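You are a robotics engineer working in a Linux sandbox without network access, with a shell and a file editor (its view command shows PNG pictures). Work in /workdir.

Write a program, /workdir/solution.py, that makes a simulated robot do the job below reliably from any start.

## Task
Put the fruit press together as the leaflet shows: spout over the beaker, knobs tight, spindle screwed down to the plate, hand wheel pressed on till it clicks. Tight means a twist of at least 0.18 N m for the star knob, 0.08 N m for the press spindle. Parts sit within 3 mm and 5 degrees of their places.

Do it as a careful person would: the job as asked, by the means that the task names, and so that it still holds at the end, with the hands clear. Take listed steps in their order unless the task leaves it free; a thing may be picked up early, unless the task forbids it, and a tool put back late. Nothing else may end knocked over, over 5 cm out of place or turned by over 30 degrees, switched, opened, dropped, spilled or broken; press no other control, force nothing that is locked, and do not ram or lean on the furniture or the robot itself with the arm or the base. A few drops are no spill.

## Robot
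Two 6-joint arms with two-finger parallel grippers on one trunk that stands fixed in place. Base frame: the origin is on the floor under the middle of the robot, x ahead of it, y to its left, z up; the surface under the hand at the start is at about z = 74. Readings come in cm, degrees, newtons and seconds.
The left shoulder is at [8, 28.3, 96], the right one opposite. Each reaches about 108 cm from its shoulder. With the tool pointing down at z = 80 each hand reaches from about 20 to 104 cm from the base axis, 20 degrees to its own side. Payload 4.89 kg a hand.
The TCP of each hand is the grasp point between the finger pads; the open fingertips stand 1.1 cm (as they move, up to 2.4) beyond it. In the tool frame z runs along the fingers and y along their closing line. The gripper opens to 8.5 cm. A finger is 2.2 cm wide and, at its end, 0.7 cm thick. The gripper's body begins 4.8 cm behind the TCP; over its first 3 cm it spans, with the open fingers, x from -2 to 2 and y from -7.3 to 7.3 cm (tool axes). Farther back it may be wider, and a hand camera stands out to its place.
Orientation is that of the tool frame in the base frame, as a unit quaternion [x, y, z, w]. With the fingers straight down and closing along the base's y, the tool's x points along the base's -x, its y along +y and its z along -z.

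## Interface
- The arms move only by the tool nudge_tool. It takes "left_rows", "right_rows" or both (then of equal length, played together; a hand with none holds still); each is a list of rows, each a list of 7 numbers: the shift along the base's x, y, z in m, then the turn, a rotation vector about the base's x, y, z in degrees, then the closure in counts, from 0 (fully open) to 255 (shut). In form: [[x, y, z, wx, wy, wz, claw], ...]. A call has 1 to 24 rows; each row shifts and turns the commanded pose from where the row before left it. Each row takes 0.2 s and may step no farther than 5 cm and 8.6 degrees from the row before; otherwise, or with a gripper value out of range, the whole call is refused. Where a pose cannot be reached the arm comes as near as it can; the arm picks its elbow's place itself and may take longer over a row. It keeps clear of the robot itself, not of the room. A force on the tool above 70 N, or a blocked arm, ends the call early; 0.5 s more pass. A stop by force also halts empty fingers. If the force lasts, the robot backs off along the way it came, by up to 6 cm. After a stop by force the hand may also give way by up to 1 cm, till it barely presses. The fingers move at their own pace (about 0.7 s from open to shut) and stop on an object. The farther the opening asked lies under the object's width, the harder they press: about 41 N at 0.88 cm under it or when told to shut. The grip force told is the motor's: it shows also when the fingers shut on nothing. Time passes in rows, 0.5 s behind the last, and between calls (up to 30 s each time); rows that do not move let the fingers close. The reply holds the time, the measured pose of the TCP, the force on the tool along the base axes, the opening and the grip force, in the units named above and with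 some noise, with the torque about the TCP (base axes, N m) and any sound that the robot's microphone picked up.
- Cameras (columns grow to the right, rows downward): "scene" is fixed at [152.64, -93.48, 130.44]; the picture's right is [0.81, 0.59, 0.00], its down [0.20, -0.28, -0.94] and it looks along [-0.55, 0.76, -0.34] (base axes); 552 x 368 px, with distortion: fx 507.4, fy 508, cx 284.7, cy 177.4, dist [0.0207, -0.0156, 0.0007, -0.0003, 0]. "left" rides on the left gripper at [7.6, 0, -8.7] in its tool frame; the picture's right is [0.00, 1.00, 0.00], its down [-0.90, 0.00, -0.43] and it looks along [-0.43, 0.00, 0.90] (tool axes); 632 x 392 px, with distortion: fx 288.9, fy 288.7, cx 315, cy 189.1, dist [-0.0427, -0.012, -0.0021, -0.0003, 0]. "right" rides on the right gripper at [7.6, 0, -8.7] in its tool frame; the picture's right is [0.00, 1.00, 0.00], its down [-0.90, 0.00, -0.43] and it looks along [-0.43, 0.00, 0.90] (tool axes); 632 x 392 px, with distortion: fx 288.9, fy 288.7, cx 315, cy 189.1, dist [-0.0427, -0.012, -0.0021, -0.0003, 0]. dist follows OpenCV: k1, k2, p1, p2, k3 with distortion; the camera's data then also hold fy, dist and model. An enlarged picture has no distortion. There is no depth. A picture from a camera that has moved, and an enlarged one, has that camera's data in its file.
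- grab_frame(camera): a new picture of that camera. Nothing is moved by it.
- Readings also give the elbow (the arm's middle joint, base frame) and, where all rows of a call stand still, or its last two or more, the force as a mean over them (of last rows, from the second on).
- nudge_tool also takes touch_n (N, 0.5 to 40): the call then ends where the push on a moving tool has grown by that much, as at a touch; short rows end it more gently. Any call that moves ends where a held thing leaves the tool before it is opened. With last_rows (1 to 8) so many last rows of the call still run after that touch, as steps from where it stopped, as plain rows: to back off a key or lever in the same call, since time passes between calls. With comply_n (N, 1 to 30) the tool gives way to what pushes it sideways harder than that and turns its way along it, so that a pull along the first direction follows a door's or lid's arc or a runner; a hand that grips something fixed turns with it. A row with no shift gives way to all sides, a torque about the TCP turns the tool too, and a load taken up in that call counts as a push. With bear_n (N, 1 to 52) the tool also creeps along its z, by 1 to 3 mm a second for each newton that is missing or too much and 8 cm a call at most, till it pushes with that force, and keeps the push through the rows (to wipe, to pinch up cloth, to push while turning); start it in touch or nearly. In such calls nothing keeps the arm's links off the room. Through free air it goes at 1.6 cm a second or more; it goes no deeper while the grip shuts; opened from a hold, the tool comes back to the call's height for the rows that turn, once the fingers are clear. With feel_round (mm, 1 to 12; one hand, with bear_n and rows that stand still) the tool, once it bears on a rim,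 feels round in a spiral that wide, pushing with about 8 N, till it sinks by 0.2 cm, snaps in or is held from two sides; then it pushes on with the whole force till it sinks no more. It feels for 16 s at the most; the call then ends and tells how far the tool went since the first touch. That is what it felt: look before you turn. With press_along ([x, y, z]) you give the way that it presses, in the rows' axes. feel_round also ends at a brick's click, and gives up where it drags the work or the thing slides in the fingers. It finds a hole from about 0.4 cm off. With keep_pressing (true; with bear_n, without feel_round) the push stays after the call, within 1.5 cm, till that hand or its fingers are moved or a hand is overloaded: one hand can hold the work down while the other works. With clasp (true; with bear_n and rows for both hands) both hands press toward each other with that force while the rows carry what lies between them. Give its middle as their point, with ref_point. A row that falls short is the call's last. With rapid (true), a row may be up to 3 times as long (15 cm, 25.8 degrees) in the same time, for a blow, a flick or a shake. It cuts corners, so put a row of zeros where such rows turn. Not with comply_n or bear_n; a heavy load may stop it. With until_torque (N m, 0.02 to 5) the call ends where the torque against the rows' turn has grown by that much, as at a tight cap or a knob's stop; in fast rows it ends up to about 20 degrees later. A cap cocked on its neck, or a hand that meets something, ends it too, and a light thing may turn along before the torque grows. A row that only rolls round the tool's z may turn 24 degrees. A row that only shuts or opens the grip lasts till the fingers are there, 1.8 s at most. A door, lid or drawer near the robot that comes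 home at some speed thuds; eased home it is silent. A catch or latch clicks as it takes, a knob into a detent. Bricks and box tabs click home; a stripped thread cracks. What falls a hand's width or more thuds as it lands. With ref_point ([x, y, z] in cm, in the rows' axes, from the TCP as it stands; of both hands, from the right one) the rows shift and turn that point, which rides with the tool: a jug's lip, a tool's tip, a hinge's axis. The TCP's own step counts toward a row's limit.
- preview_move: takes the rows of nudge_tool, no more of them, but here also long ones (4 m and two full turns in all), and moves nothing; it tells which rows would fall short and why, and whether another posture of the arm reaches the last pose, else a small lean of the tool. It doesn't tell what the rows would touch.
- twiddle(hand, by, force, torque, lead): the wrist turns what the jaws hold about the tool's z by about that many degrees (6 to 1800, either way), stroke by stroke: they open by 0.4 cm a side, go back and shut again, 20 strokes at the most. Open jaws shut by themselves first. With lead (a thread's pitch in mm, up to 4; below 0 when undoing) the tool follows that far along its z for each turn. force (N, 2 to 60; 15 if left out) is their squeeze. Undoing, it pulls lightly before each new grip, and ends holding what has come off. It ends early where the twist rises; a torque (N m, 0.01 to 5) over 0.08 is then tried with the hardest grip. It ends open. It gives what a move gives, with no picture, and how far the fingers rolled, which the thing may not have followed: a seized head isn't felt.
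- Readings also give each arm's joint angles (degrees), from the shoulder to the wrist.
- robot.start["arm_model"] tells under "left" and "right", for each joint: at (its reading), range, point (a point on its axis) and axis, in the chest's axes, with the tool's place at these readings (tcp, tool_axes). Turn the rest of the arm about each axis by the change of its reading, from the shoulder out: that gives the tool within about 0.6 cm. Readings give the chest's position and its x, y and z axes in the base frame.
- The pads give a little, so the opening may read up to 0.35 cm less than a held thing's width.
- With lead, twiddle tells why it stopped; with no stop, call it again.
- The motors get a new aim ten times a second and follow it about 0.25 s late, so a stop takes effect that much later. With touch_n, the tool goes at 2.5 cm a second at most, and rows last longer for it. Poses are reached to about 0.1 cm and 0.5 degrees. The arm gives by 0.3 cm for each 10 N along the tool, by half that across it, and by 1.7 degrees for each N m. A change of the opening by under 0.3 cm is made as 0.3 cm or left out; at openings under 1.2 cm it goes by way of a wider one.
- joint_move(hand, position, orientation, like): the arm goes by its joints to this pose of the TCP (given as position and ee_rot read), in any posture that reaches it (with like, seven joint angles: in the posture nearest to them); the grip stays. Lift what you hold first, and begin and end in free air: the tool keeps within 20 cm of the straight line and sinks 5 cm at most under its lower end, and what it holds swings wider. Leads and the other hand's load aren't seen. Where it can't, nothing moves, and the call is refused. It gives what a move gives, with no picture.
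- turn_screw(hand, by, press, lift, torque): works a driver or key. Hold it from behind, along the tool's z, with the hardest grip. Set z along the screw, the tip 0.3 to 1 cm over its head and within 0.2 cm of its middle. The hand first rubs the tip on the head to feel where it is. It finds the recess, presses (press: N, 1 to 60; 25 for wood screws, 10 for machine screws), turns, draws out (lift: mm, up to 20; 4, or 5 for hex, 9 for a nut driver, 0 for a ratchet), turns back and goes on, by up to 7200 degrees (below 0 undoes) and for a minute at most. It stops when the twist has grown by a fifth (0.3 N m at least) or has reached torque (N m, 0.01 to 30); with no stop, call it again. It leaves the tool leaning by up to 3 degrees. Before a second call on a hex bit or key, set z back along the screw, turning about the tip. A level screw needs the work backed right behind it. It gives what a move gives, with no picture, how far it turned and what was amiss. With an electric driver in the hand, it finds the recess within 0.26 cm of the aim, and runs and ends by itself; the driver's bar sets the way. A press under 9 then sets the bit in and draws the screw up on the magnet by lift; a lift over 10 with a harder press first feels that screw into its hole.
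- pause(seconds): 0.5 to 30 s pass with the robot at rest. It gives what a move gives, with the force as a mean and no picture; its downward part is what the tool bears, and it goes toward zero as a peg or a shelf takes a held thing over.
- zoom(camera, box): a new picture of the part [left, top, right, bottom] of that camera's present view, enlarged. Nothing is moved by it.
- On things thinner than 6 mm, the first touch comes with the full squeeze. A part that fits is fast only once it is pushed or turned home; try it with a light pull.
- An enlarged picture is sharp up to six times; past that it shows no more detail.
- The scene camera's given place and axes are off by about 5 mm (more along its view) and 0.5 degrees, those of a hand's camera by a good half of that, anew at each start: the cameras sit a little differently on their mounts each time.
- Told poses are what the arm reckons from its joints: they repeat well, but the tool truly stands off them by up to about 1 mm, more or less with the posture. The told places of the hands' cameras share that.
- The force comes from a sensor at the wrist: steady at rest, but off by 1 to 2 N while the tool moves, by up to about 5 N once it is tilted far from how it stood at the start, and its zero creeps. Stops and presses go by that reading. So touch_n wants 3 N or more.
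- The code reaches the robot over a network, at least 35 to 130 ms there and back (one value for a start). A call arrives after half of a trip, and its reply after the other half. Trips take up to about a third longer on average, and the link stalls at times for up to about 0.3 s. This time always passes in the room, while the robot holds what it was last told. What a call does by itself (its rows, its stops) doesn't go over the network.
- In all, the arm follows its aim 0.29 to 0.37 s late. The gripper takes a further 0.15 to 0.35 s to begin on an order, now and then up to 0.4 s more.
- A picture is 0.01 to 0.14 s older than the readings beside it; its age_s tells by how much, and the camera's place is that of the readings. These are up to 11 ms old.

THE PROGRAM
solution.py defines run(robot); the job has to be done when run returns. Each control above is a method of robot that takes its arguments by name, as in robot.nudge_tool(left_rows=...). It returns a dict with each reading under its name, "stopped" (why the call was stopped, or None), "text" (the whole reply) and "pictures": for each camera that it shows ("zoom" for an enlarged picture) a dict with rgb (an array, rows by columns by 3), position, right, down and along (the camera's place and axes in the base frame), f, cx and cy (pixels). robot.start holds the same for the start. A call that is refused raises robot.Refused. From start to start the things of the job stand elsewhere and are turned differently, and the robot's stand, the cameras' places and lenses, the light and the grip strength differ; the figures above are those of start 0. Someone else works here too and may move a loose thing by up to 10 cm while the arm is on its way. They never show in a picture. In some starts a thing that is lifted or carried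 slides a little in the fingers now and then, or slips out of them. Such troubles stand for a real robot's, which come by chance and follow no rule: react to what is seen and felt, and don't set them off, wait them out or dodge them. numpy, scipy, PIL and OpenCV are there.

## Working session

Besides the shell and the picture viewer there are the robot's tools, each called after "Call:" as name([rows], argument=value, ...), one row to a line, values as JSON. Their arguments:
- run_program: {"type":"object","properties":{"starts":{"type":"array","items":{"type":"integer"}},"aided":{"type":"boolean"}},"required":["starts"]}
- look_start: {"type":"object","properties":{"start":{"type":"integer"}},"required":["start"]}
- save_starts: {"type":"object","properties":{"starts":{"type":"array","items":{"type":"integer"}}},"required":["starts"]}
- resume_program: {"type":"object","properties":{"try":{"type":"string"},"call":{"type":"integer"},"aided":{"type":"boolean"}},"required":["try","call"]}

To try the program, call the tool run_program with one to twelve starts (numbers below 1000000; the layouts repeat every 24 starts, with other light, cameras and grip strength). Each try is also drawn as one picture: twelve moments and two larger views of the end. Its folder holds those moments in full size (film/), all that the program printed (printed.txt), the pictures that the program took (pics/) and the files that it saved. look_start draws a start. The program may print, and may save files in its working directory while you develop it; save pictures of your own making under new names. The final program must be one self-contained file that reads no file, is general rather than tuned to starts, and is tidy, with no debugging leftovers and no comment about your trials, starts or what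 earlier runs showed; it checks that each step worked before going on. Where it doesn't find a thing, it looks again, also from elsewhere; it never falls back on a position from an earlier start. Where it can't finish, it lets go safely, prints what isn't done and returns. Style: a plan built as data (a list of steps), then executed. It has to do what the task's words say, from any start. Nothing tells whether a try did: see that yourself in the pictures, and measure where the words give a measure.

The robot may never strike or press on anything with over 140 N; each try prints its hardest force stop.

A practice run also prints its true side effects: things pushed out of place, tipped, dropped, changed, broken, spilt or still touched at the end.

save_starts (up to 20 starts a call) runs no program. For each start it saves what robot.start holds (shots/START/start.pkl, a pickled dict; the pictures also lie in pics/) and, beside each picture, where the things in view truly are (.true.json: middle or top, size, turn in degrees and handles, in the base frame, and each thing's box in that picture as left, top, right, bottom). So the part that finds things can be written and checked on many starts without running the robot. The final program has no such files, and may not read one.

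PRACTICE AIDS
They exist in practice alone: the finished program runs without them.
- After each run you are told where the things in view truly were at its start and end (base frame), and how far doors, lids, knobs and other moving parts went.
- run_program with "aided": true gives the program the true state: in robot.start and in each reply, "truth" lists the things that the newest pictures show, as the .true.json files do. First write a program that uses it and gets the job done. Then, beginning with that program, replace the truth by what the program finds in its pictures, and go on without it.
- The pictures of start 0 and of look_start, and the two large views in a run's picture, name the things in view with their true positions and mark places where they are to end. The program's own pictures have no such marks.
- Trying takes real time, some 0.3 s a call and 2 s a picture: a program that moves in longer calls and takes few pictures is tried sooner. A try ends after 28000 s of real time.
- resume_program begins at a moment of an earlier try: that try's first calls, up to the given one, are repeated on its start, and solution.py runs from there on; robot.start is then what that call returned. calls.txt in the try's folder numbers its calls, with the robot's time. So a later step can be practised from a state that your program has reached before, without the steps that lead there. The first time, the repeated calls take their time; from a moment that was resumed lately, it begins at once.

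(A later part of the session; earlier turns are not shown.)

```bash
cd /workdir && cat src/00_head.py src/10_geometry.py src/20_parts.py
```

```text
"""Puts the fruit press together in the leaflet's order.

Lengths are in cm, angles in degrees and forces in N. A pose is a 4 x 4 matrix.
"""
import itertools
from contextlib import suppress
from dataclasses import dataclass

import cv2
import numpy as np
from scipy import ndimage
from scipy.spatial.distance import cdist
from scipy.spatial.transform import Rotation

# ---------------------------------------------------------------- geometry

X, Y, Z = np.eye(3)
inv = np.linalg.inv
norm = np.linalg.norm


def unit(v):
    return v / np.maximum(norm(v, axis=-1, keepdims=True), 1e-9)


def shift(x, y, z):
    pose = np.eye(4)
    pose[:3, 3] = x, y, z
    return pose


def turn(axis, degrees=1.0):
    """The pose that turns by the rotation vector axis * degrees."""
    pose = np.eye(4)
    pose[:3, :3] = cv2.Rodrigues(np.radians(degrees) * np.asarray(axis, float))[0]
    return pose


def place_of(pose):
    return pose[:3, 3]


def put_at(pose, point):
    return shift(*(point - place_of(pose))) @ pose


def apply(pose, points):
    return points @ pose[:3, :3].T + pose[:3, 3]


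def rotation_of(pose):
    return Rotation.from_matrix(pose[:3, :3]).as_rotvec(degrees=True)


def yaw_of(pose):
    return np.degrees(np.arctan2(pose[1, 0], pose[0, 0]))


def angle_between(a, b):
    return np.degrees(np.arctan2(norm(np.cross(a, b)), a @ b))


def tilt_of(pose):
    return angle_between(pose[:3, 2], Z)


def wrap(degrees, period=360.0):
    return (degrees + period / 2) % period - period / 2


def difference(start, end):
    """The shift and the rotation vector, in base axes, from one pose to another."""
    return place_of(end) - place_of(start), rotation_of(end @ inv(start))


def slab(start, step, low, high):
    """Where the rays start + t * step enter and leave the range low..high."""
    step = np.where(np.abs(step) < 1e-9, 1e-9, step)
    a, b = (low - start) / step, (high - start) / step
    return np.minimum(a, b), np.maximum(a, b)


class Tube:
    """An upright cylinder, hollow if it has a bore."""

    def __init__(self, radius, low, high, bore=0.0, at=(0.0, 0.0)):
        self.radius, self.low, self.high, self.bore = radius, low, high, bore
        self.at = np.array(at)
        self.extent = np.hypot(norm(at) + radius, max(-low, high))

    def distance(self, points):
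        r = np.hypot(points[:, 0] - self.at[0], points[:, 1] - self.at[1])
        side = np.maximum(r - self.radius, self.bore - r) if self.bore else r - self.radius
        end = np.maximum(points[:, 2] - self.high, self.low - points[:, 2])
        return np.where((side > 0) & (end > 0), np.hypot(side, end), np.maximum(side, end))

    def blocks(self, points, rays):
        near, far = slab(points[:, 2], rays[:, 2], self.low, self.high)
        p, d = points[:, :2] - self.at, rays[:, :2]
        a, b = (d * d).sum(1) + 1e-12, (p * d).sum(1)
        root = np.sqrt(np.maximum(b * b - a * ((p * p).sum(1) - self.radius ** 2), 0))
        near = np.maximum(np.maximum(near, 0), (-b - root) / a)
        far = np.minimum(np.minimum(far, 1), (-b + root) / a)
        widest = np.maximum(norm(p + near[:, None] * d, axis=1), norm(p + far[:, None] * d, axis=1))
        return (near < far) & (widest >= self.bore)


class Box:
    """A box along the axes, given by its range on each of them."""

    def __init__(self, x, y, z):
        self.low, self.high = np.sort(np.array([x, y, z], float)).T
        self.extent = norm(np.maximum(-self.low, self.high))

    def distance(self, points):
        outside = np.maximum(points - self.high, self.low - points)
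        return norm(np.maximum(outside, 0), axis=1) + np.minimum(outside.max(1), 0)

    def blocks(self, points, rays):
        near, far = slab(points, rays, self.low, self.high)
        return np.maximum(near.max(1), 0) < np.minimum(far.min(1), 1)


class Balls:
    """Several balls."""

    def __init__(self, centres, radii):
        self.centres, self.radii = centres, radii
        self.extent = (norm(centres, axis=1) + radii).max()

    def distance(self, points):
        return (cdist(points, self.centres) - self.radii).min(1)

    def blocks(self, points, rays):
        toward = self.centres - points[:, None]
        along = np.clip((toward * rays[:, None]).sum(2) / (rays * rays).sum(1)[:, None], 0, 1)
        return (norm(toward - along[..., None] * rays[:, None], axis=2) < self.radii).any(1)


def circle(radius, at=(0.0, 0.0), lobes=0, depth=0.0, hole=False):
    """Points and outward normals of a circle, which may be scalloped into lobes."""
    count = 12 * int(np.clip(np.ceil(radius * 1.5), 2, 8)) + 6 * lobes
    angle = (np.arange(count) + 0.5) * 2 * np.pi / count
    r = radius - depth * (1 - np.cos(lobes * angle)) / 2
    slope = depth * lobes * np.sin(lobes * angle) / 2
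    out = np.stack([np.cos(angle), np.sin(angle)], 1)
    normals = unit(r[:, None] * out + slope[:, None] * out[:, ::-1] * [-1, 1])
    return at + r[:, None] * out, -normals if hole else normals


def polygon(corners, step=0.5, spare=0.2):
    """Points and outward normals of an anticlockwise polygon, sparing its corners."""
    corners = np.array(corners, float)
    points, normals = [], []
    for a, b in zip(corners, np.roll(corners, -1, 0)):
        length, way = norm(b - a), unit(b - a)
        for s in np.linspace(spare, length - spare, max(4, int(length / step))):
            points.append(a + s * way)
            normals.append([way[1], -way[0]])
    return np.array(points), np.array(normals)


def rectangle(x, y, **spacing):
    return polygon([(x[0], y[0]), (x[1], y[0]), (x[1], y[1]), (x[0], y[1])], **spacing)


class Wall:
    """An outline drawn up from low to high, whose edges are sought in pictures.

    With a colour only its silhouette counts, as the place where that colour ends.
    """

    def __init__(self, outline, low, high, colour=None, fillet=0.0, use="top bottom sides"):
        points, normals = outline
        self.normals = np.c_[normals, np.zeros(len(normals))]
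        self.points = np.c_[points, np.zeros(len(points))]
        self.low, self.high, self.colour, self.fillet, self.use = low, high, colour, fillet, use

    def edges(self, eye):
        """Yields edge points as seen from eye, and the outward directions across them."""
        for name, height, up in ("top", self.high, Z), ("bottom", self.low, -Z):
            if name in self.use:
                core = self.points + height * Z - self.fillet * (self.normals + up)
                sight = unit(eye - core)
                across = unit(np.cross(np.cross(self.normals, Z), sight))
                across *= np.sign((across * (self.normals + up)).sum(1) + 1e-9)[:, None]
                side, end = (sight * self.normals).sum(1) > 0, sight @ up > 0
                shown = side ^ end if self.colour else side | end
                yield (core + self.fillet * across)[shown], across[shown]
        if "sides" in self.use:
            facing = ((eye - self.points) * self.normals).sum(1)
            count = int(np.clip((self.high - self.low) / 0.2, 4, 16))
            heights = np.linspace(self.low + self.fillet, self.high - self.fillet, count + 2)[1:-1]
            for i in np.flatnonzero(facing * np.roll(facing, 1) < 0):
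                share = facing[i] / (facing[i] - facing[i - 1])
                point = self.points[i] + share * (self.points[i - 1] - self.points[i])
                across = unit(np.cross(Z, eye - point))
                across *= np.sign(across @ (self.normals[i] + self.normals[i - 1]))
                yield point + heights[:, None] * Z, np.tile(across, (count, 1))

# ---------------------------------------------------------------- the parts

@dataclass
class Shape:
    """Solids that take up room, walls that show as edges, and (shape, pose) members."""

    solids: list = ()
    walls: list = ()
    members: list = ()

    @property
    def extent(self):
        return max([solid.extent for solid in self.solids]
                   + [shape.extent + norm(place_of(pose)) for shape, pose in self.members])

    @property
    def corners(self):
        return np.concatenate([wall.points + height * Z for wall in self.walls for height in (wall.low, wall.high)])

    def distance(self, points):
        return np.min([solid.distance(points) for solid in self.solids]
                      + [shape.distance(apply(inv(pose), points)) for shape, pose in self.members], axis=0)

    def blocks(self, points, eye):
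        blocked = np.zeros(len(points), bool)
        for solid in self.solids:
            blocked |= solid.blocks(points, eye - points)
        for shape, pose in self.members:
            back = inv(pose)
            blocked |= shape.blocks(apply(back, points), apply(back, eye))
        return blocked

    def edges(self, eye):
        for wall in self.walls:
            for points, across in wall.edges(eye):
                yield points, across, np.full(len(points), wall)
        for shape, pose in self.members:
            for points, across, walls in shape.edges(apply(inv(pose), eye)):
                yield apply(pose, points), across @ pose[:3, :3].T, walls


def fingertip(gap):
    """How far the fingertips stand beyond the TCP at an opening."""
    return np.sqrt(5.75 ** 2 - (gap / 2 - 0.55) ** 2) - 3.3


TABLE = 74.0
BOARD = 0.8
POST_X = 8.5
RING_Y = -10.0
POSTS = [(-POST_X, 0.0), (POST_X, 0.0)]
LUGS = list(itertools.product((-4.2, 4.2), repeat=2))
HOLDER = (0.0, -4.0)
LEAFLET_FACE = shift(0, -9.6, 0.5) @ turn(X, 62.8)
FOOT_CORNERS = [(10.5, -4), (10.5, 4), (4, 7), (-4, 7), (-10.5, 4), (-10.5, -4), (-3.5, -13.6), (3.5, -13.6)]

SHAPES = {
    "foot": Shape(
        [Box((-10.5, 10.5), (-4, 4), (0, 1.0)), Tube(7, 0, 1.0), Tube(7, 0, 1.0, at=(0, -6.5)),
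         Tube(4.25, 0, 4.0), Tube(4.25, 0, 4.7, bore=3.8)]
        + [Tube(r, 0, top, at=at) for at in POSTS for r, top in ((1.15, 1.8), (0.78, 14.0), (0.38, 16.4))],
        [Wall(polygon(FOOT_CORNERS, 0.7, 1.0), 0.1, 1.05, "red", 0.15),
         Wall(circle(4.21), 1.8, 4.75, use="top"), Wall(circle(3.8, hole=True), 4.0, 4.6, use="top"),
         Wall(circle(2.76, (0, RING_Y), hole=True), 1.0, 1.22, use="top")]
        + [Wall(circle(1.22, at), 1.0, 1.9, "steel", use="top") for at in POSTS]
        + [Wall(circle(0.8, at), 2.2, 14.0, use="top sides") for at in POSTS]
        + [Wall(circle(0.39, at), 14.1, 16.3, use="sides") for at in POSTS]),
    "beaker": Shape(
        [Tube(2.5, 0, 3.4, bore=2.35), Tube(2.5, 0, 0.2)],
        [Wall(circle(2.5), 0, 3.4, fillet=0.1), Wall(circle(2.32, hole=True), 0.2, 3.4, use="top")]),
    "pan": Shape(
        [Tube(3.5, 0, 0.6), Tube(6.5, 0.6, 1.0), Tube(6.5, 0.6, 2.7, bore=6.35), Box((-0.8, 0.8), (-9.7, -6.4), (0.9, 1.0))]
        + [Box((x - 0.02, x + 0.02), (-9.7, -6.4), (1.0, 1.75)) for x in (-0.85, 0.85)]
        + [Tube(0.45, 1.0, 2.0, at=at) for at in LUGS],
        [Wall(circle(6.59), 0.7, 2.7), Wall(circle(6.28, hole=True), 1.1, 2.7, use="top"), Wall(circle(3.6), 0, 0.6, use="bottom"),
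         Wall(polygon([(-0.85, -9.8), (0.85, -9.8)], 0.15), 1.0, 1.05, use="top")]
        + [Wall(polygon([(x, -9.8), (x, -6.7)], 0.2), 1.03, 1.8, use="top bottom") for x in (-0.85, 0.85)]),
    "basket": Shape(
        [Tube(5.15, 0, 6.95, bore=4.75), Tube(5.15, 0, 4.7)],
        [Wall(circle(5.24), 0, 6.95, use="top bottom"), Wall(circle(4.72, hole=True), 4.8, 6.95, use="top"),
         Wall(circle(5.38), 0.85, 1.85, use="top bottom"), Wall(circle(5.38), 5.2, 6.2, use="top bottom")]),
    "plate": Shape(
        [Tube(4.55, 0, 1.0), Tube(1.9, 0, 1.2), Tube(1.3, 0, 3.2)],
        [Wall(circle(4.55), 0, 1.0, "wood", 0.1), Wall(circle(1.9), 1.0, 1.2, "steel", use="top bottom"),
         Wall(circle(1.29), 1.2, 3.2, fillet=0.1, use="top sides")]),
    "beam": Shape(
        [Box((-10, 10), (-1.5, 1.5), (0, 1.35))],
        [Wall(rectangle((-10.05, 10.05), (-1.53, 1.53), step=0.35), 0, 1.35, "red", use="top bottom"),
         Wall(circle(0.71, hole=True), 0, 1.35, use="top")]
        + [Wall(circle(0.44, at, hole=True), 0, 1.35, use="top") for at in POSTS]),
    "knob": Shape(
        [Tube(0.85, 0, 0.8), Tube(1.55, 0.85, 2.05)],
        [Wall(circle(1.75, lobes=6, depth=0.27), 0.82, 2.08, "dark", 0.2), Wall(circle(0.85), 0, 0.8, "dark", use="bottom sides")]),
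    "spindle": Shape(
        [Tube(0.65, 0, 5.7), Tube(1.45, 5.7, 6.9), Tube(0.5, 6.9, 8.1)],
        [Wall(circle(0.69), 0, 5.7, fillet=0.1, use="bottom sides"), Wall(circle(1.48), 5.72, 6.95, "brass"),
         Wall(circle(0.5), 6.9, 8.12, fillet=0.1, use="top sides")]),
    "wheel": Shape(
        [Tube(1.27, 0, 2.75), Tube(3.82, 0.4, 1.05, bore=3.18)],
        [Wall(circle(3.94), 0.27, 1.18, "dark", 0.45, "top bottom"), Wall(circle(3.03, hole=True), 0.27, 1.18, "dark", 0.45, "top bottom"),
         Wall(circle(1.28), 1.0, 2.76, fillet=0.1, use="top sides")]),
    "wide board": Shape(
        [Box((-11, 11), (-15.5, 15.5), (0, BOARD)), Tube(1.6, 0, 3.2, bore=0.8, at=HOLDER)]
        + [Box((x - 0.4, x + 0.4), (10.8, 14.8), (0, 1.6)) for x in (-4.5, 4.5)],
        [Wall(rectangle((-11, 11), (-15.5, 15.5), step=1.0), 0, BOARD, "blue", use="top bottom"),
         Wall(circle(1.6, HOLDER), BOARD, 3.2, "wood", 0.1), Wall(circle(0.82, HOLDER, hole=True), BOARD, 3.2, use="top")]),
    "narrow board": Shape(
        [Box((-7.5, 7.5), (-15.5, 15.5), (0, BOARD))],
        [Wall(rectangle((-7.5, 7.5), (-15.5, 15.5), step=1.0), 0, BOARD, "blue", use="top bottom")]),
    "leaflet": Shape(
        [Box((-21, 21), (0, 10), (0, 18))], members=[(Shape([Box((-21.5, 21.5), (0, 30), (-1, 0.5))]), LEAFLET_FACE)]),
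}


@dataclass
class Site:
    """A place to grip: the jaws close along its y, their tips one of the depths beyond it, leaning by up to steepest."""

    pose: np.ndarray
    width: float
    depths: tuple
    steepest: int
    cost: float = 0.0


def rim_sites(radius, height, bearings, *grip):
    return [Site(turn(Z, bearing) @ shift(0, radius, height) @ turn(Z, flip), *grip)
            for bearing in bearings for flip in (0, 180)]


@dataclass
class Kind:
    """A kind of thing: its shape, how it may lie, the turns that leave it alike, and where to grip it."""

    name: str
    middle: float = 0.0
    leanings: tuple = (0, 10)
    spins: tuple = (0,)
    perch: float = BOARD
    period: int = 1
    rests: tuple = (0,)
    sites: list = ()

    @property
    def shape(self):
        return SHAPES[self.name]

    @property
    def near_spins(self):
        return [spin for spin in self.spins if abs(spin) <= 12 or self.period < 360]

    def turns(self, step):
        return np.array([turn(Z, yaw) for yaw in range(0, 360, max(step, self.period))])


KINDS = {kind.name: kind for kind in [
    Kind("leaflet"),
    Kind("foot", leanings=(0, 10, (-6, -3, 0, 3, 6))),
    Kind("wide board", leanings=(0, 10, (-2, 0, 2, 178, 180, 182))),
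    Kind("narrow board", leanings=(0, 10, (-2, 0, 2))),
    Kind("beaker", 2.8, (180, 15), sites=[Site(shift(0, 0, 2.2), 5.0, (1.0, 0.5), 150), Site(shift(0, 0, 2.0), 5.0, (0, -0.35), 45, 6)]),
    Kind("pan", 2.5, (18, 6), range(-180, 180, 2), period=360,
         sites=rim_sites(6.44, 2.0, (0, 18, -18, 72, -72, 108, -108, 157, -157), 0.45, (0.8, 0.5, 0.3), 30)),
    Kind("basket", 6.5, (18, 6), sites=rim_sites(5.02, 6.1, [0], 0.75, (1.0, 0.7), 45)),
    Kind("plate", 1.0, (180, 12), sites=[Site(shift(0, 0, 2.3), 2.58, (0.9, 0.6, 0.3), 45)]),
    Kind("beam", 1.4, (15, 5, (-4, -2, 0, 2, 4)), perch=2 * BOARD, period=180,
         sites=[Site(shift(x, 0, 0.7), 3.0, (0.9, 0.5, 0.25), 45, abs(x)) for x in (0, 2.5, -2.5, 6, -6)]),
    Kind("knob", 1.3, (180, 18, (0, 20, 40)), range(-30, 30, 6), rests=(0, 90),
         sites=[Site(shift(0, 0, 1.45), 3.5, (0.9, 0.6, 0.3), 150)]),
    Kind("spindle", 6.3, (108, 9), rests=(81,),
         sites=[Site(shift(0, 0, 6.33), 2.96, (1.0, 0.7, 0.4), 105), Site(shift(0, 0, 7.3), 2.96, (0.9,), 105, 5),
                Site(shift(0, 0, 3.2), 1.38, (0.7, 0.4), 105, 4), Site(shift(0, 0, 1.2), 1.38, (0.5,), 90, 6)]),
    Kind("wheel", 0.8, (180, 12), sites=[Site(shift(0, 0, 2.05), 2.56, (0.8, 0.5), 30)]),
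]}
KINDS["first knob"] = KINDS["second knob"] = KINDS.pop("knob")
```

```bash
cd /workdir && cat src/30_vision.py src/35_search.py
```

```text
# ---------------------------------------------------------------- fitting shapes to pictures

EDGE_DOUBT = 0.12
ANY_WAY = (1, 1, 1, 20, 20, 20)
LEVEL = (1, 1, 0.05, 0.02, 0.02, 20)


def contrast(a, b):
    return (a - b) / (a + b + 12)


TINTS = {
    "red": lambda r, g, b: 1.5 * contrast(r, g),
    "wood": lambda r, g, b: contrast(r, b),
    "brass": lambda r, g, b: contrast(g, b),
    "steel": lambda r, g, b: contrast(b, r),
    "blue": lambda r, g, b: contrast(b, r),
    "dark": lambda r, g, b: -0.7 * np.log(np.maximum(r, b) + 12),
}


class View:
    """An undistorted picture, the pose of its camera and the (shape, pose) pairs that hide things in it."""

    def __init__(self, picture, mount=np.eye(4), screens=()):
        self.rgb = cv2.GaussianBlur(picture["rgb"].astype(np.float32), (0, 0), 0.8)
        self.f, self.centre = picture["f"], np.array([picture["cx"], picture["cy"]])
        self.size = np.array(self.rgb.shape[1::-1])
        axes = np.array([picture["right"], picture["down"], picture["along"]]).T
        self.told = shift(*picture["position"]) @ turn(Rotation.from_matrix(axes).as_rotvec(degrees=True))
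        self.pose = self.told @ mount
        self.screens = list(screens)

    def project(self, points):
        """Pixels and depths of points."""
        local = (points - place_of(self.pose)) @ self.pose[:3, :3]
        depth = np.maximum(local[..., 2], 1e-3)
        return self.centre + self.f * local[..., :2] / depth[..., None], depth

    def frame(self, points, radius):
        """The box in the picture that holds balls round the points."""
        pixels, depths = self.project(np.atleast_2d(points))
        half = self.f * radius / depths[:, None]
        pixels = np.clip(pixels, 20, self.size - 20)
        return np.r_[np.maximum((pixels - half).min(0), 0), np.minimum((pixels + half).max(0), self.size)]

    def shows(self, pixels, margin=3):
        return ((pixels >= margin) & (pixels < self.size - margin)).all(-1)

    def sample(self, pixels):
        pixels = pixels.astype(np.float32)
        return cv2.remap(self.rgb, pixels[..., 0], pixels[..., 1], cv2.INTER_LINEAR, borderMode=cv2.BORDER_REPLICATE)

    def hidden(self, points, screens=()):
        return Shape(members=[*self.screens, *screens]).blocks(points, place_of(self.pose))

    def open_pixels(self, screens):
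        """Which pixels look down to the table past all screens."""
        pixels = np.stack(np.meshgrid(*(np.arange(2, size, 4) for size in self.size)), -1)
        rays = np.dstack([(pixels - self.centre) / self.f, np.ones(pixels.shape[:2])]) @ self.pose[:3, :3].T
        points = place_of(self.pose) + rays * (TABLE + 0.5 - self.pose[2, 3]) / np.minimum(rays[..., 2:], -0.05)
        hidden = self.hidden(points.reshape(-1, 3), screens).reshape(pixels.shape[:2])
        return cv2.resize(ndimage.binary_dilation(hidden).astype(np.uint8), self.size, interpolation=cv2.INTER_NEAREST) == 0


class Trace:
    """The visible edge points of a posed shape, each paired with an edge in the picture within reach."""

    def __init__(self, view, shape, pose, reach, screens=()):
        eye = apply(inv(pose), place_of(view.pose))
        points, across, walls = (np.concatenate(column) for column in zip(*shape.edges(eye)))
        pixels, depth = view.project(apply(pose, points))
        beside = apply(pose, points + 0.05 * across + 0.1 * unit(eye - points))
        shown = view.shows(pixels) & (depth > 3) & ~view.hidden(beside, [(shape, pose), *screens])
        self.view, self.points, self.walls = view, points[shown], walls[shown]
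        self.normals = unit(view.project(beside[shown])[0] - pixels[shown])
        self.scale = depth[shown] / view.f
        self.targets, self.strength = pixels[shown], np.zeros(shown.sum())
        if reach and shown.any():
            self.search(reach)

    def search(self, reach):
        span = np.maximum(reach / self.scale, 2.5)[:, None]
        steps = np.arange(-int(np.median(span)) - 3, int(np.median(span)) + 4)
        profile = self.view.sample(self.targets[:, None] + steps[:, None] * self.normals[:, None])
        slope = norm(np.gradient(np.log(profile + 25), axis=1), axis=2)
        for wall in set(self.walls):
            if wall.colour:
                own = self.walls == wall
                slope[own] = -np.gradient(TINTS[wall.colour](*np.moveaxis(profile[own], 2, 0)), axis=1)
        before, middle, after = slope[:, :-2], slope[:, 1:-1], slope[:, 2:]
        peak = np.where((middle >= before) & (middle > after) & (middle > 0.012), middle, 0)
        strength = peak / (peak + 0.03)
        best = np.arange(len(peak)), np.argmax(strength * np.exp(-(steps[1:-1] / span) ** 2), axis=1)
        bend = np.minimum(before[best] - 2 * middle[best] + after[best], -1e-6)
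        offset = steps[1:-1][best[1]] + np.clip((before[best] - after[best]) / (2 * bend), -0.5, 0.5)
        self.targets = self.targets + offset[:, None] * self.normals
        self.strength = strength[best]

    def errors(self, pose):
        """How far, in cm, each point lies from its edge if the shape has this pose."""
        pixels, _ = self.view.project(apply(pose, self.points))
        return ((pixels - self.targets) * self.normals).sum(1) * self.scale

    def hits(self, pose):
        near = np.exp(-(self.errors(pose) / np.maximum(0.06, 1.2 * self.scale)) ** 2)
        return near * np.minimum(1, 2 * self.strength)


def robust_step(errors, strength, width, count, prior=None):
    """One Gauss-Newton step for errors(step), with outliers played down and prior(step) as a weak pull."""
    def linearise(function):
        base = function(np.zeros(count))
        return np.stack([function(1e-3 * e) - base for e in np.eye(count)], 1) / 1e-3, base

    slopes, base = linearise(errors)
    weight = np.sqrt(strength / (1 + (base / width) ** 2)) / EDGE_DOUBT
    slopes, base = slopes * weight[:, None], base * weight
    if prior:
        more_slopes, more = linearise(prior)
        slopes, base = np.r_[slopes, more_slopes], np.r_[base, more]
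    return -np.linalg.solve(slopes.T @ slopes + 1e-3 * np.eye(count), slopes.T @ base)


def stepped(pose, step):
    """The pose shifted by step[:3] and turned on the spot by the rotation vector step[3:]."""
    return put_at(turn(step[3:]) @ pose, place_of(pose) + step[:3])


def fit(views, shape, guess, spread, farthest, screens=(), axes=np.eye(4)):
    """The pose that lays the shape's edges on the pictures' edges, and the share of them that are met.

    spread tells how far the guess may be off, along and about the axes; farthest, how far away edges are sought.
    """
    pose = guess
    for reach in np.geomspace(farthest, 0.08, 6 + int(4 * farthest)):
        traces = [Trace(view, shape, pose, reach, screens) for view in views]
        strength = np.concatenate([trace.strength for trace in traces])
        if len(strength) < 12:
            return pose, 0.0
        for _ in range(2):
            def errors(step):
                moved = stepped(pose, step)
                return np.concatenate([trace.errors(moved) for trace in traces])

            def prior(step):
                return ((difference(guess, pose) + step.reshape(2, 3)) @ axes[:3, :3]).ravel() / spread

            pose = stepped(pose, robust_step(errors, strength, reach / 2, 6, prior))
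    return pose, float(np.concatenate([trace.hits(pose) for trace in traces]).mean())


def calibrate(views, shape, pose):
    """How the camera truly sits on its mount, and the pose of a shape on the table, from several views of it."""
    mount = np.eye(4)
    for reach in 1.6, 1.2, 0.9, 0.7, 0.5, 0.35, 0.25, 0.18, 0.12, 0.12:
        traces = [Trace(view, shape, pose, reach) for view in views]

        def errors(step):
            for view in views:
                view.pose = view.told @ stepped(mount, step[:6])
            return np.concatenate([trace.errors(stepped(pose, step[6:])) for trace in traces])

        def prior(step):
            moved = stepped(pose, step[6:])
            return np.r_[np.concatenate(difference(np.eye(4), stepped(mount, step[:6]))) / 0.4,
                         (moved[2, 3] - TABLE) / 0.03, moved[2, :2] / 0.001]

        for _ in range(2):
            step = robust_step(errors, np.concatenate([trace.strength for trace in traces]), reach / 2, 12, prior)
            errors(step)
            mount, pose = stepped(mount, step[:6]), stepped(pose, step[6:])
    return mount, pose, float(np.concatenate([trace.hits(pose) for trace in traces]).mean())

# ---------------------------------------------------------------- finding things

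# Middle and half width of log(red / green), log(green / blue) and log(brightness), against the table's white.
COLOURS = {
    "red": ((0.95, 0.04, -0.4), (0.68, 0.25, 1.3)),
    "wood": ((0.32, 0.42, -0.2), (0.17, 0.22, 0.6)),
    "brass": ((0.24, 1.2, -0.5), (0.22, 0.55, 1.0)),
    "blue": ((-0.32, -0.32, -0.4), (0.2, 0.22, 0.8)),
    "dark": ((-0.02, -0.04, -1.9), (0.25, 0.3, 1.1)),
    "grey": ((0.0, 0.0, -0.6), (0.08, 0.1, 0.42)),
    "pale": ((0.0, 0.0, 0.0), (0.14, 0.22, 0.85)),
}


def ring(radius, height, count=12, at=(0.0, 0.0)):
    angle = np.arange(count) * 2 * np.pi / count
    return np.c_[at[0] + radius * np.cos(angle), at[1] + radius * np.sin(angle), np.full(count, height)]


def beside(outline, distance, height):
    points, normals = outline
    return np.c_[points + distance * normals, np.full(len(points), height)]


def patch(colour, outline, height, margin):
    return [(colour, beside(outline, -margin, height)), ("not " + colour, beside(outline, margin, height))]


def printed(*places):
    return apply(LEAFLET_FACE, np.c_[np.array(places), np.zeros(len(places))])


# By what a thing is picked out: the turns to try, and groups of points with the colour that each has.
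MARKS = {
    "leaflet": (range(0, 360, 4), [
        ("red", printed((-14.8, 20.1), (-5, 19.8), (-2, 23.8), (5.5, 20), (15.5, 19.8), (-4, 10.6), (6, 10.6),
                        (16, 10.6), (-17, 1), (-2, 1.5), (10, 5.3), (15.5, 5.3))),
        ("pale", printed(*itertools.product((-8.7, 1.2, 8.8, 18.6), (13, 22)), (-7.5, 3), (3, 3), (7, 3), (18.5, 3)))]),
    "foot": (range(0, 360, 4), patch("red", polygon(FOOT_CORNERS, 3, 0.7), 1.0, 0.7)
             + [("not red", np.array([(x, y, 1.5) for x, y in POSTS]))]),
    "wide board": (range(0, 360, 3), patch("blue", rectangle((-11, 11), (-15.5, 15.5), step=3, spare=1), 0.5, 0.8)
                   + [("not blue", ring(1.0, 3, 8, HOLDER))]),
    "narrow board": (range(0, 180, 3), patch("blue", rectangle((-7.5, 7.5), (-15.5, 15.5), step=3, spare=1), 0.5, 0.8)),
    "beam": (range(0, 180, 3), patch("red", rectangle((-10, 10), (-1.5, 1.5), step=2, spare=0.9), 2.6, 0.9)),
    "beaker": ([0], [("edge", ring(2.45, 3.8, 24)), ("pale", ring(2.0, 3.8)), ("grey", ring(1.2, 3.8))]),
    "pan": ([0], [("edge", ring(6.45, 3.4, 36)), ("pale", ring(4, 2)), ("not edge", ring(3, 2))]),
    "basket": ([0], [("wood", ring(5, 7.7, 24)), ("edge", ring(2.2, 5.5)), ("not wood", ring(7.5, 4))]),
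    "plate": ([0], [("wood", ring(3.7, 1.6, 16)), ("not wood", ring(5.4, 1.6, 16)), ("not wood", ring(0.7, 3.8))]),
    "wheel": ([0], [("dark", ring(3.5, 1.4, 24)), ("edge", ring(2.4, 1.4, 25)), ("not dark", ring(4.9, 1.4))]),
    "knob": ([0], [("dark", ring(0.8, 2)), ("not dark", ring(2.7, 2)), ("not dark", ring(3.6, 1.4))]),
    "spindle": ([0], [("brass", ring(0.5, 2.3))]),
    "standing spindle": ([0], [("brass", ring(1.0, 7.4))]),
}


def colours_in(view):
    """How well each pixel matches each of COLOURS, and last whether it lies on an edge."""
    light = np.log(view.rgb + 4)
    features = np.dstack([light[..., 0] - light[..., 1], light[..., 1] - light[..., 2], light.max(2)])
    some = features[::4, ::4].reshape(-1, 3)
    white = np.array([0.07, 0.13, np.percentile(some[:, 2], 85)])
    plain = some[(np.abs(some - white) < (0.15, 0.12, 0.4)).all(1)]
    if len(plain) > 200:
        white[:2] = np.median(plain[:, :2], axis=0)
    layers = [1 / (1 + (((features - white - middle) / width) ** 2).sum(2) ** 4) for middle, width in COLOURS.values()]
    slope = np.hypot(*np.gradient(np.log(view.rgb + 25), axis=(0, 1))).max(2)
    return np.dstack([layer.astype(np.float16) for layer in (*layers, slope ** 2 / (slope ** 2 + 0.025 ** 2))])


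class Chart:
    """The colours over a square of the table, pooled from several views."""

    CELL = 0.4

    def __init__(self, views, centre, half, screens=()):
        steps = np.arange(-half, half, self.CELL)
        self.cells = np.stack(np.meshgrid(centre[0] + steps, centre[1] + steps, TABLE, indexing="ij"), -1)[:, :, 0]
        self.views = [(view, colours_in(view), view.open_pixels(screens)) for view in views]
        self.layers = {}

    def layer(self, height):
        if height not in self.layers:
            total, count = 0.0, 0.15
            for view, colours, open_pixels in self.views:
                pixels, _ = view.project(self.cells + height * Z)
                column, row = np.clip(np.round(pixels), 0, view.size - 1).astype(int).transpose(2, 0, 1)
                seen = (view.shows(pixels) & open_pixels[row, column])[..., None]
                total, count = total + seen * colours[row, column], count + seen
            self.layers[height] = dict(zip([*COLOURS, "edge"], np.moveaxis(total / count, 2, 0).astype(np.float32)))
        return self.layers[height]

    def match(self, colour, points):
        """For each cell, the share of points round it that have the colour."""
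        size, total = len(self.cells), 0.0
        for x, y, z in points:
            move = np.float32([[1, 0, -y / self.CELL], [0, 1, -x / self.CELL]])
            total = total + cv2.warpAffine(self.layer(round(z, 1))[colour.split()[-1]], move, (size, size))
        return 1 - total / len(points) if colour.startswith("not") else total / len(points)

    def spots(self, name, count, floor=0):
        """The likeliest (pose, score) pairs of a thing that rests this high over the table, the best first."""
        yaws, groups = MARKS[name]
        scores = np.array([np.prod([self.match(colour, apply(turn(Z, yaw), points + floor * Z))
                                    for colour, points in groups], axis=0) for yaw in yaws])
        best, found = scores.max(0), []
        for _ in range(count):
            cell = np.unravel_index(best.argmax(), best.shape)
            pose = shift(*(self.cells[cell] + floor * Z)) @ turn(Z, yaws[scores[:, *cell].argmax()])
            found.append((pose, float(best[cell])))
            best[norm(self.cells - self.cells[cell], axis=2) < 3] = 0
        return found


class EdgeMap:
    """How near each pixel round a place lies to an edge of each of sixteen directions."""

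    DIRECTIONS = np.exp(2j * np.pi * np.arange(16) / 16).astype(np.complex64)

    def __init__(self, view, point):
        self.view, self.layers = view, {}
        self.scale = min(1.0, 9 * view.project(point)[1] / view.f)
        self.rgb = cv2.resize(view.rgb, None, fx=self.scale, fy=self.scale, interpolation=cv2.INTER_AREA)

    def layer(self, colour):
        if colour not in self.layers:
            shade = TINTS[colour](*np.moveaxis(self.rgb, 2, 0))[..., None] if colour else np.log(self.rgb + 25)
            down, right = np.gradient(shade, axis=(0, 1))
            slopes = -(right + 1j * down)
            slope = np.take_along_axis(slopes, np.abs(slopes).argmax(2)[..., None], 2)[..., 0]
            way, strength = slope / (np.abs(slope) + 1e-6), 255 * np.abs(slope) ** 2 / (np.abs(slope) ** 2 + 0.03 ** 2)
            maps = []
            for direction in self.DIRECTIONS:
                agreement = (way * direction.conj()).real
                edges = strength * (np.maximum(agreement, 0) if colour else np.abs(agreement)) ** 8
                maps.append(cv2.blur(cv2.dilate(edges.astype(np.uint8), np.ones((3, 3))), (3, 3)))
            self.layers[colour] = np.dstack(maps)
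        return self.layers[colour]

    def scores(self, shape, pose, offsets, screens, most=70):
        """For each offset of the pose, how many of its edge points find an edge; and how many were tried."""
        trace = Trace(self.view, shape, pose, 0, screens)
        every = slice(None, None, len(trace.points) // most + 1)
        pixels, _ = self.view.project(apply(pose, trace.points[every]) + offsets[:, None])
        column, row = np.clip(pixels * self.scale + self.scale / 2, 0, np.array(self.rgb.shape[1::-1]) - 1).astype(int).T
        way = np.round(np.arctan2(*trace.normals[every].T[::-1]) * 8 / np.pi).astype(int)[:, None]
        colours = np.array([wall.colour or "" for wall in trace.walls[every]])
        total = np.zeros(len(offsets))
        for colour in set(colours):
            own = colours == colour
            total += self.layer(colour)[row[own], column[own], way[own]].sum(0)
        return total / 255, len(colours)


ASIDE = 0.3 * np.array(list(itertools.product(range(-5, 6), range(-5, 6), [0])))
HOPS = [sign * hop for hop in np.eye(5, 6) * (0.3, 0.3, 0.4, 5, 5, 0) for sign in (1, -1)]


def leanings(most, step, yaws=(0,)):
    """Turns that lean an upright thing in all directions, by up to most degrees."""
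    for tilt in np.arange(0, most + 1, step):
        count = max(1, round(360 * np.sin(np.radians(tilt)) / step))
        for bearing, yaw in itertools.product(np.arange(count) * 360 / count, yaws):
            yield turn(Z, bearing) @ turn(Y, tilt) @ turn(Z, yaw - bearing)


def likeliness(found):
    """Ranks (pose, score) pairs: things stand upright more often than not."""
    pose, score = found
    return score * (1 - tilt_of(pose) / 900 + 0.06 * (tilt_of(pose) < 0.5))


def set_on(height, shape, pose):
    """The pose raised or lowered till the shape rests at a height."""
    return shift(0, 0, height - apply(pose, shape.corners)[:, 2].min()) @ pose


class Sighting:
    """Views of a thing near a point, with the screens that may hide it."""

    def __init__(self, views, shape, point, screens):
        self.views, self.shape, self.screens = views, shape, screens
        self.maps = [EdgeMap(view, point) for view in views]

    def evidence(self, pose):
        return sum(edges.scores(self.shape, pose, np.zeros((1, 3)), self.screens, 2000)[0][0] for edges in self.maps)

    def ranked(self, poses, offsets):
        """The poses, each at the best of the offsets, in the order of how well they meet edges."""
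        found = []
        for pose in poses:
            totals, counts = zip(*(edges.scores(self.shape, pose, offsets, self.screens) for edges in self.maps))
            scores = sum(totals) / (sum(counts) + 5)
            found.append((shift(*offsets[scores.argmax()]) @ pose, scores.max()))
        return [pose for pose, _ in sorted(found, key=likeliness, reverse=True)]

    def refined(self, pose, spins, spread, axes=np.eye(4)):
        """The pose, turned about its own axis by the best of the spins and fitted, and its score."""
        pose = max((pose @ turn(Z, spin) for spin in spins), key=self.evidence)
        return fit(self.views, self.shape, pose, spread, 0.4, self.screens, axes)

    def standing(self, kind, spot):
        """The pose of the thing if it stands upright near a spot, and its score."""
        poses = self.ranked([spot @ lean for lean in leanings(0, *kind.leanings[1:])], ASIDE)
        return max([self.refined(pose, kind.spins, LEVEL) for pose in poses[:2]], key=likeliness)

    def resting(self, kind, spot):
        """The pose of the thing if it rests near a spot, however it lies, and its score."""
        heights = np.arange(0, kind.perch + 0.1, BOARD / 2)
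        poses = [set_on(spot[2, 3], self.shape, spot @ lean @ shift(0, 0, -kind.middle)) for lean in leanings(*kind.leanings)]
        poses = self.ranked(poses, np.concatenate([ASIDE + height * Z for height in heights]))
        found = [self.refined(pose, kind.spins, ANY_WAY) for pose in poses[:6]]
        found += [self.standing(kind, shift(0, 0, height) @ spot) for height in heights[::2]]
        best = max(found, key=likeliness)[0]
        found += [self.refined(stepped(best, hop), [0], ANY_WAY) for hop in HOPS]
        sunk = [spot[2, 3] - apply(pose, self.shape.corners)[:, 2].min() for pose, _ in found]
        return max([(pose, score - max(0, depth - 0.35)) for (pose, score), depth in zip(found, sunk)], key=likeliness)
```

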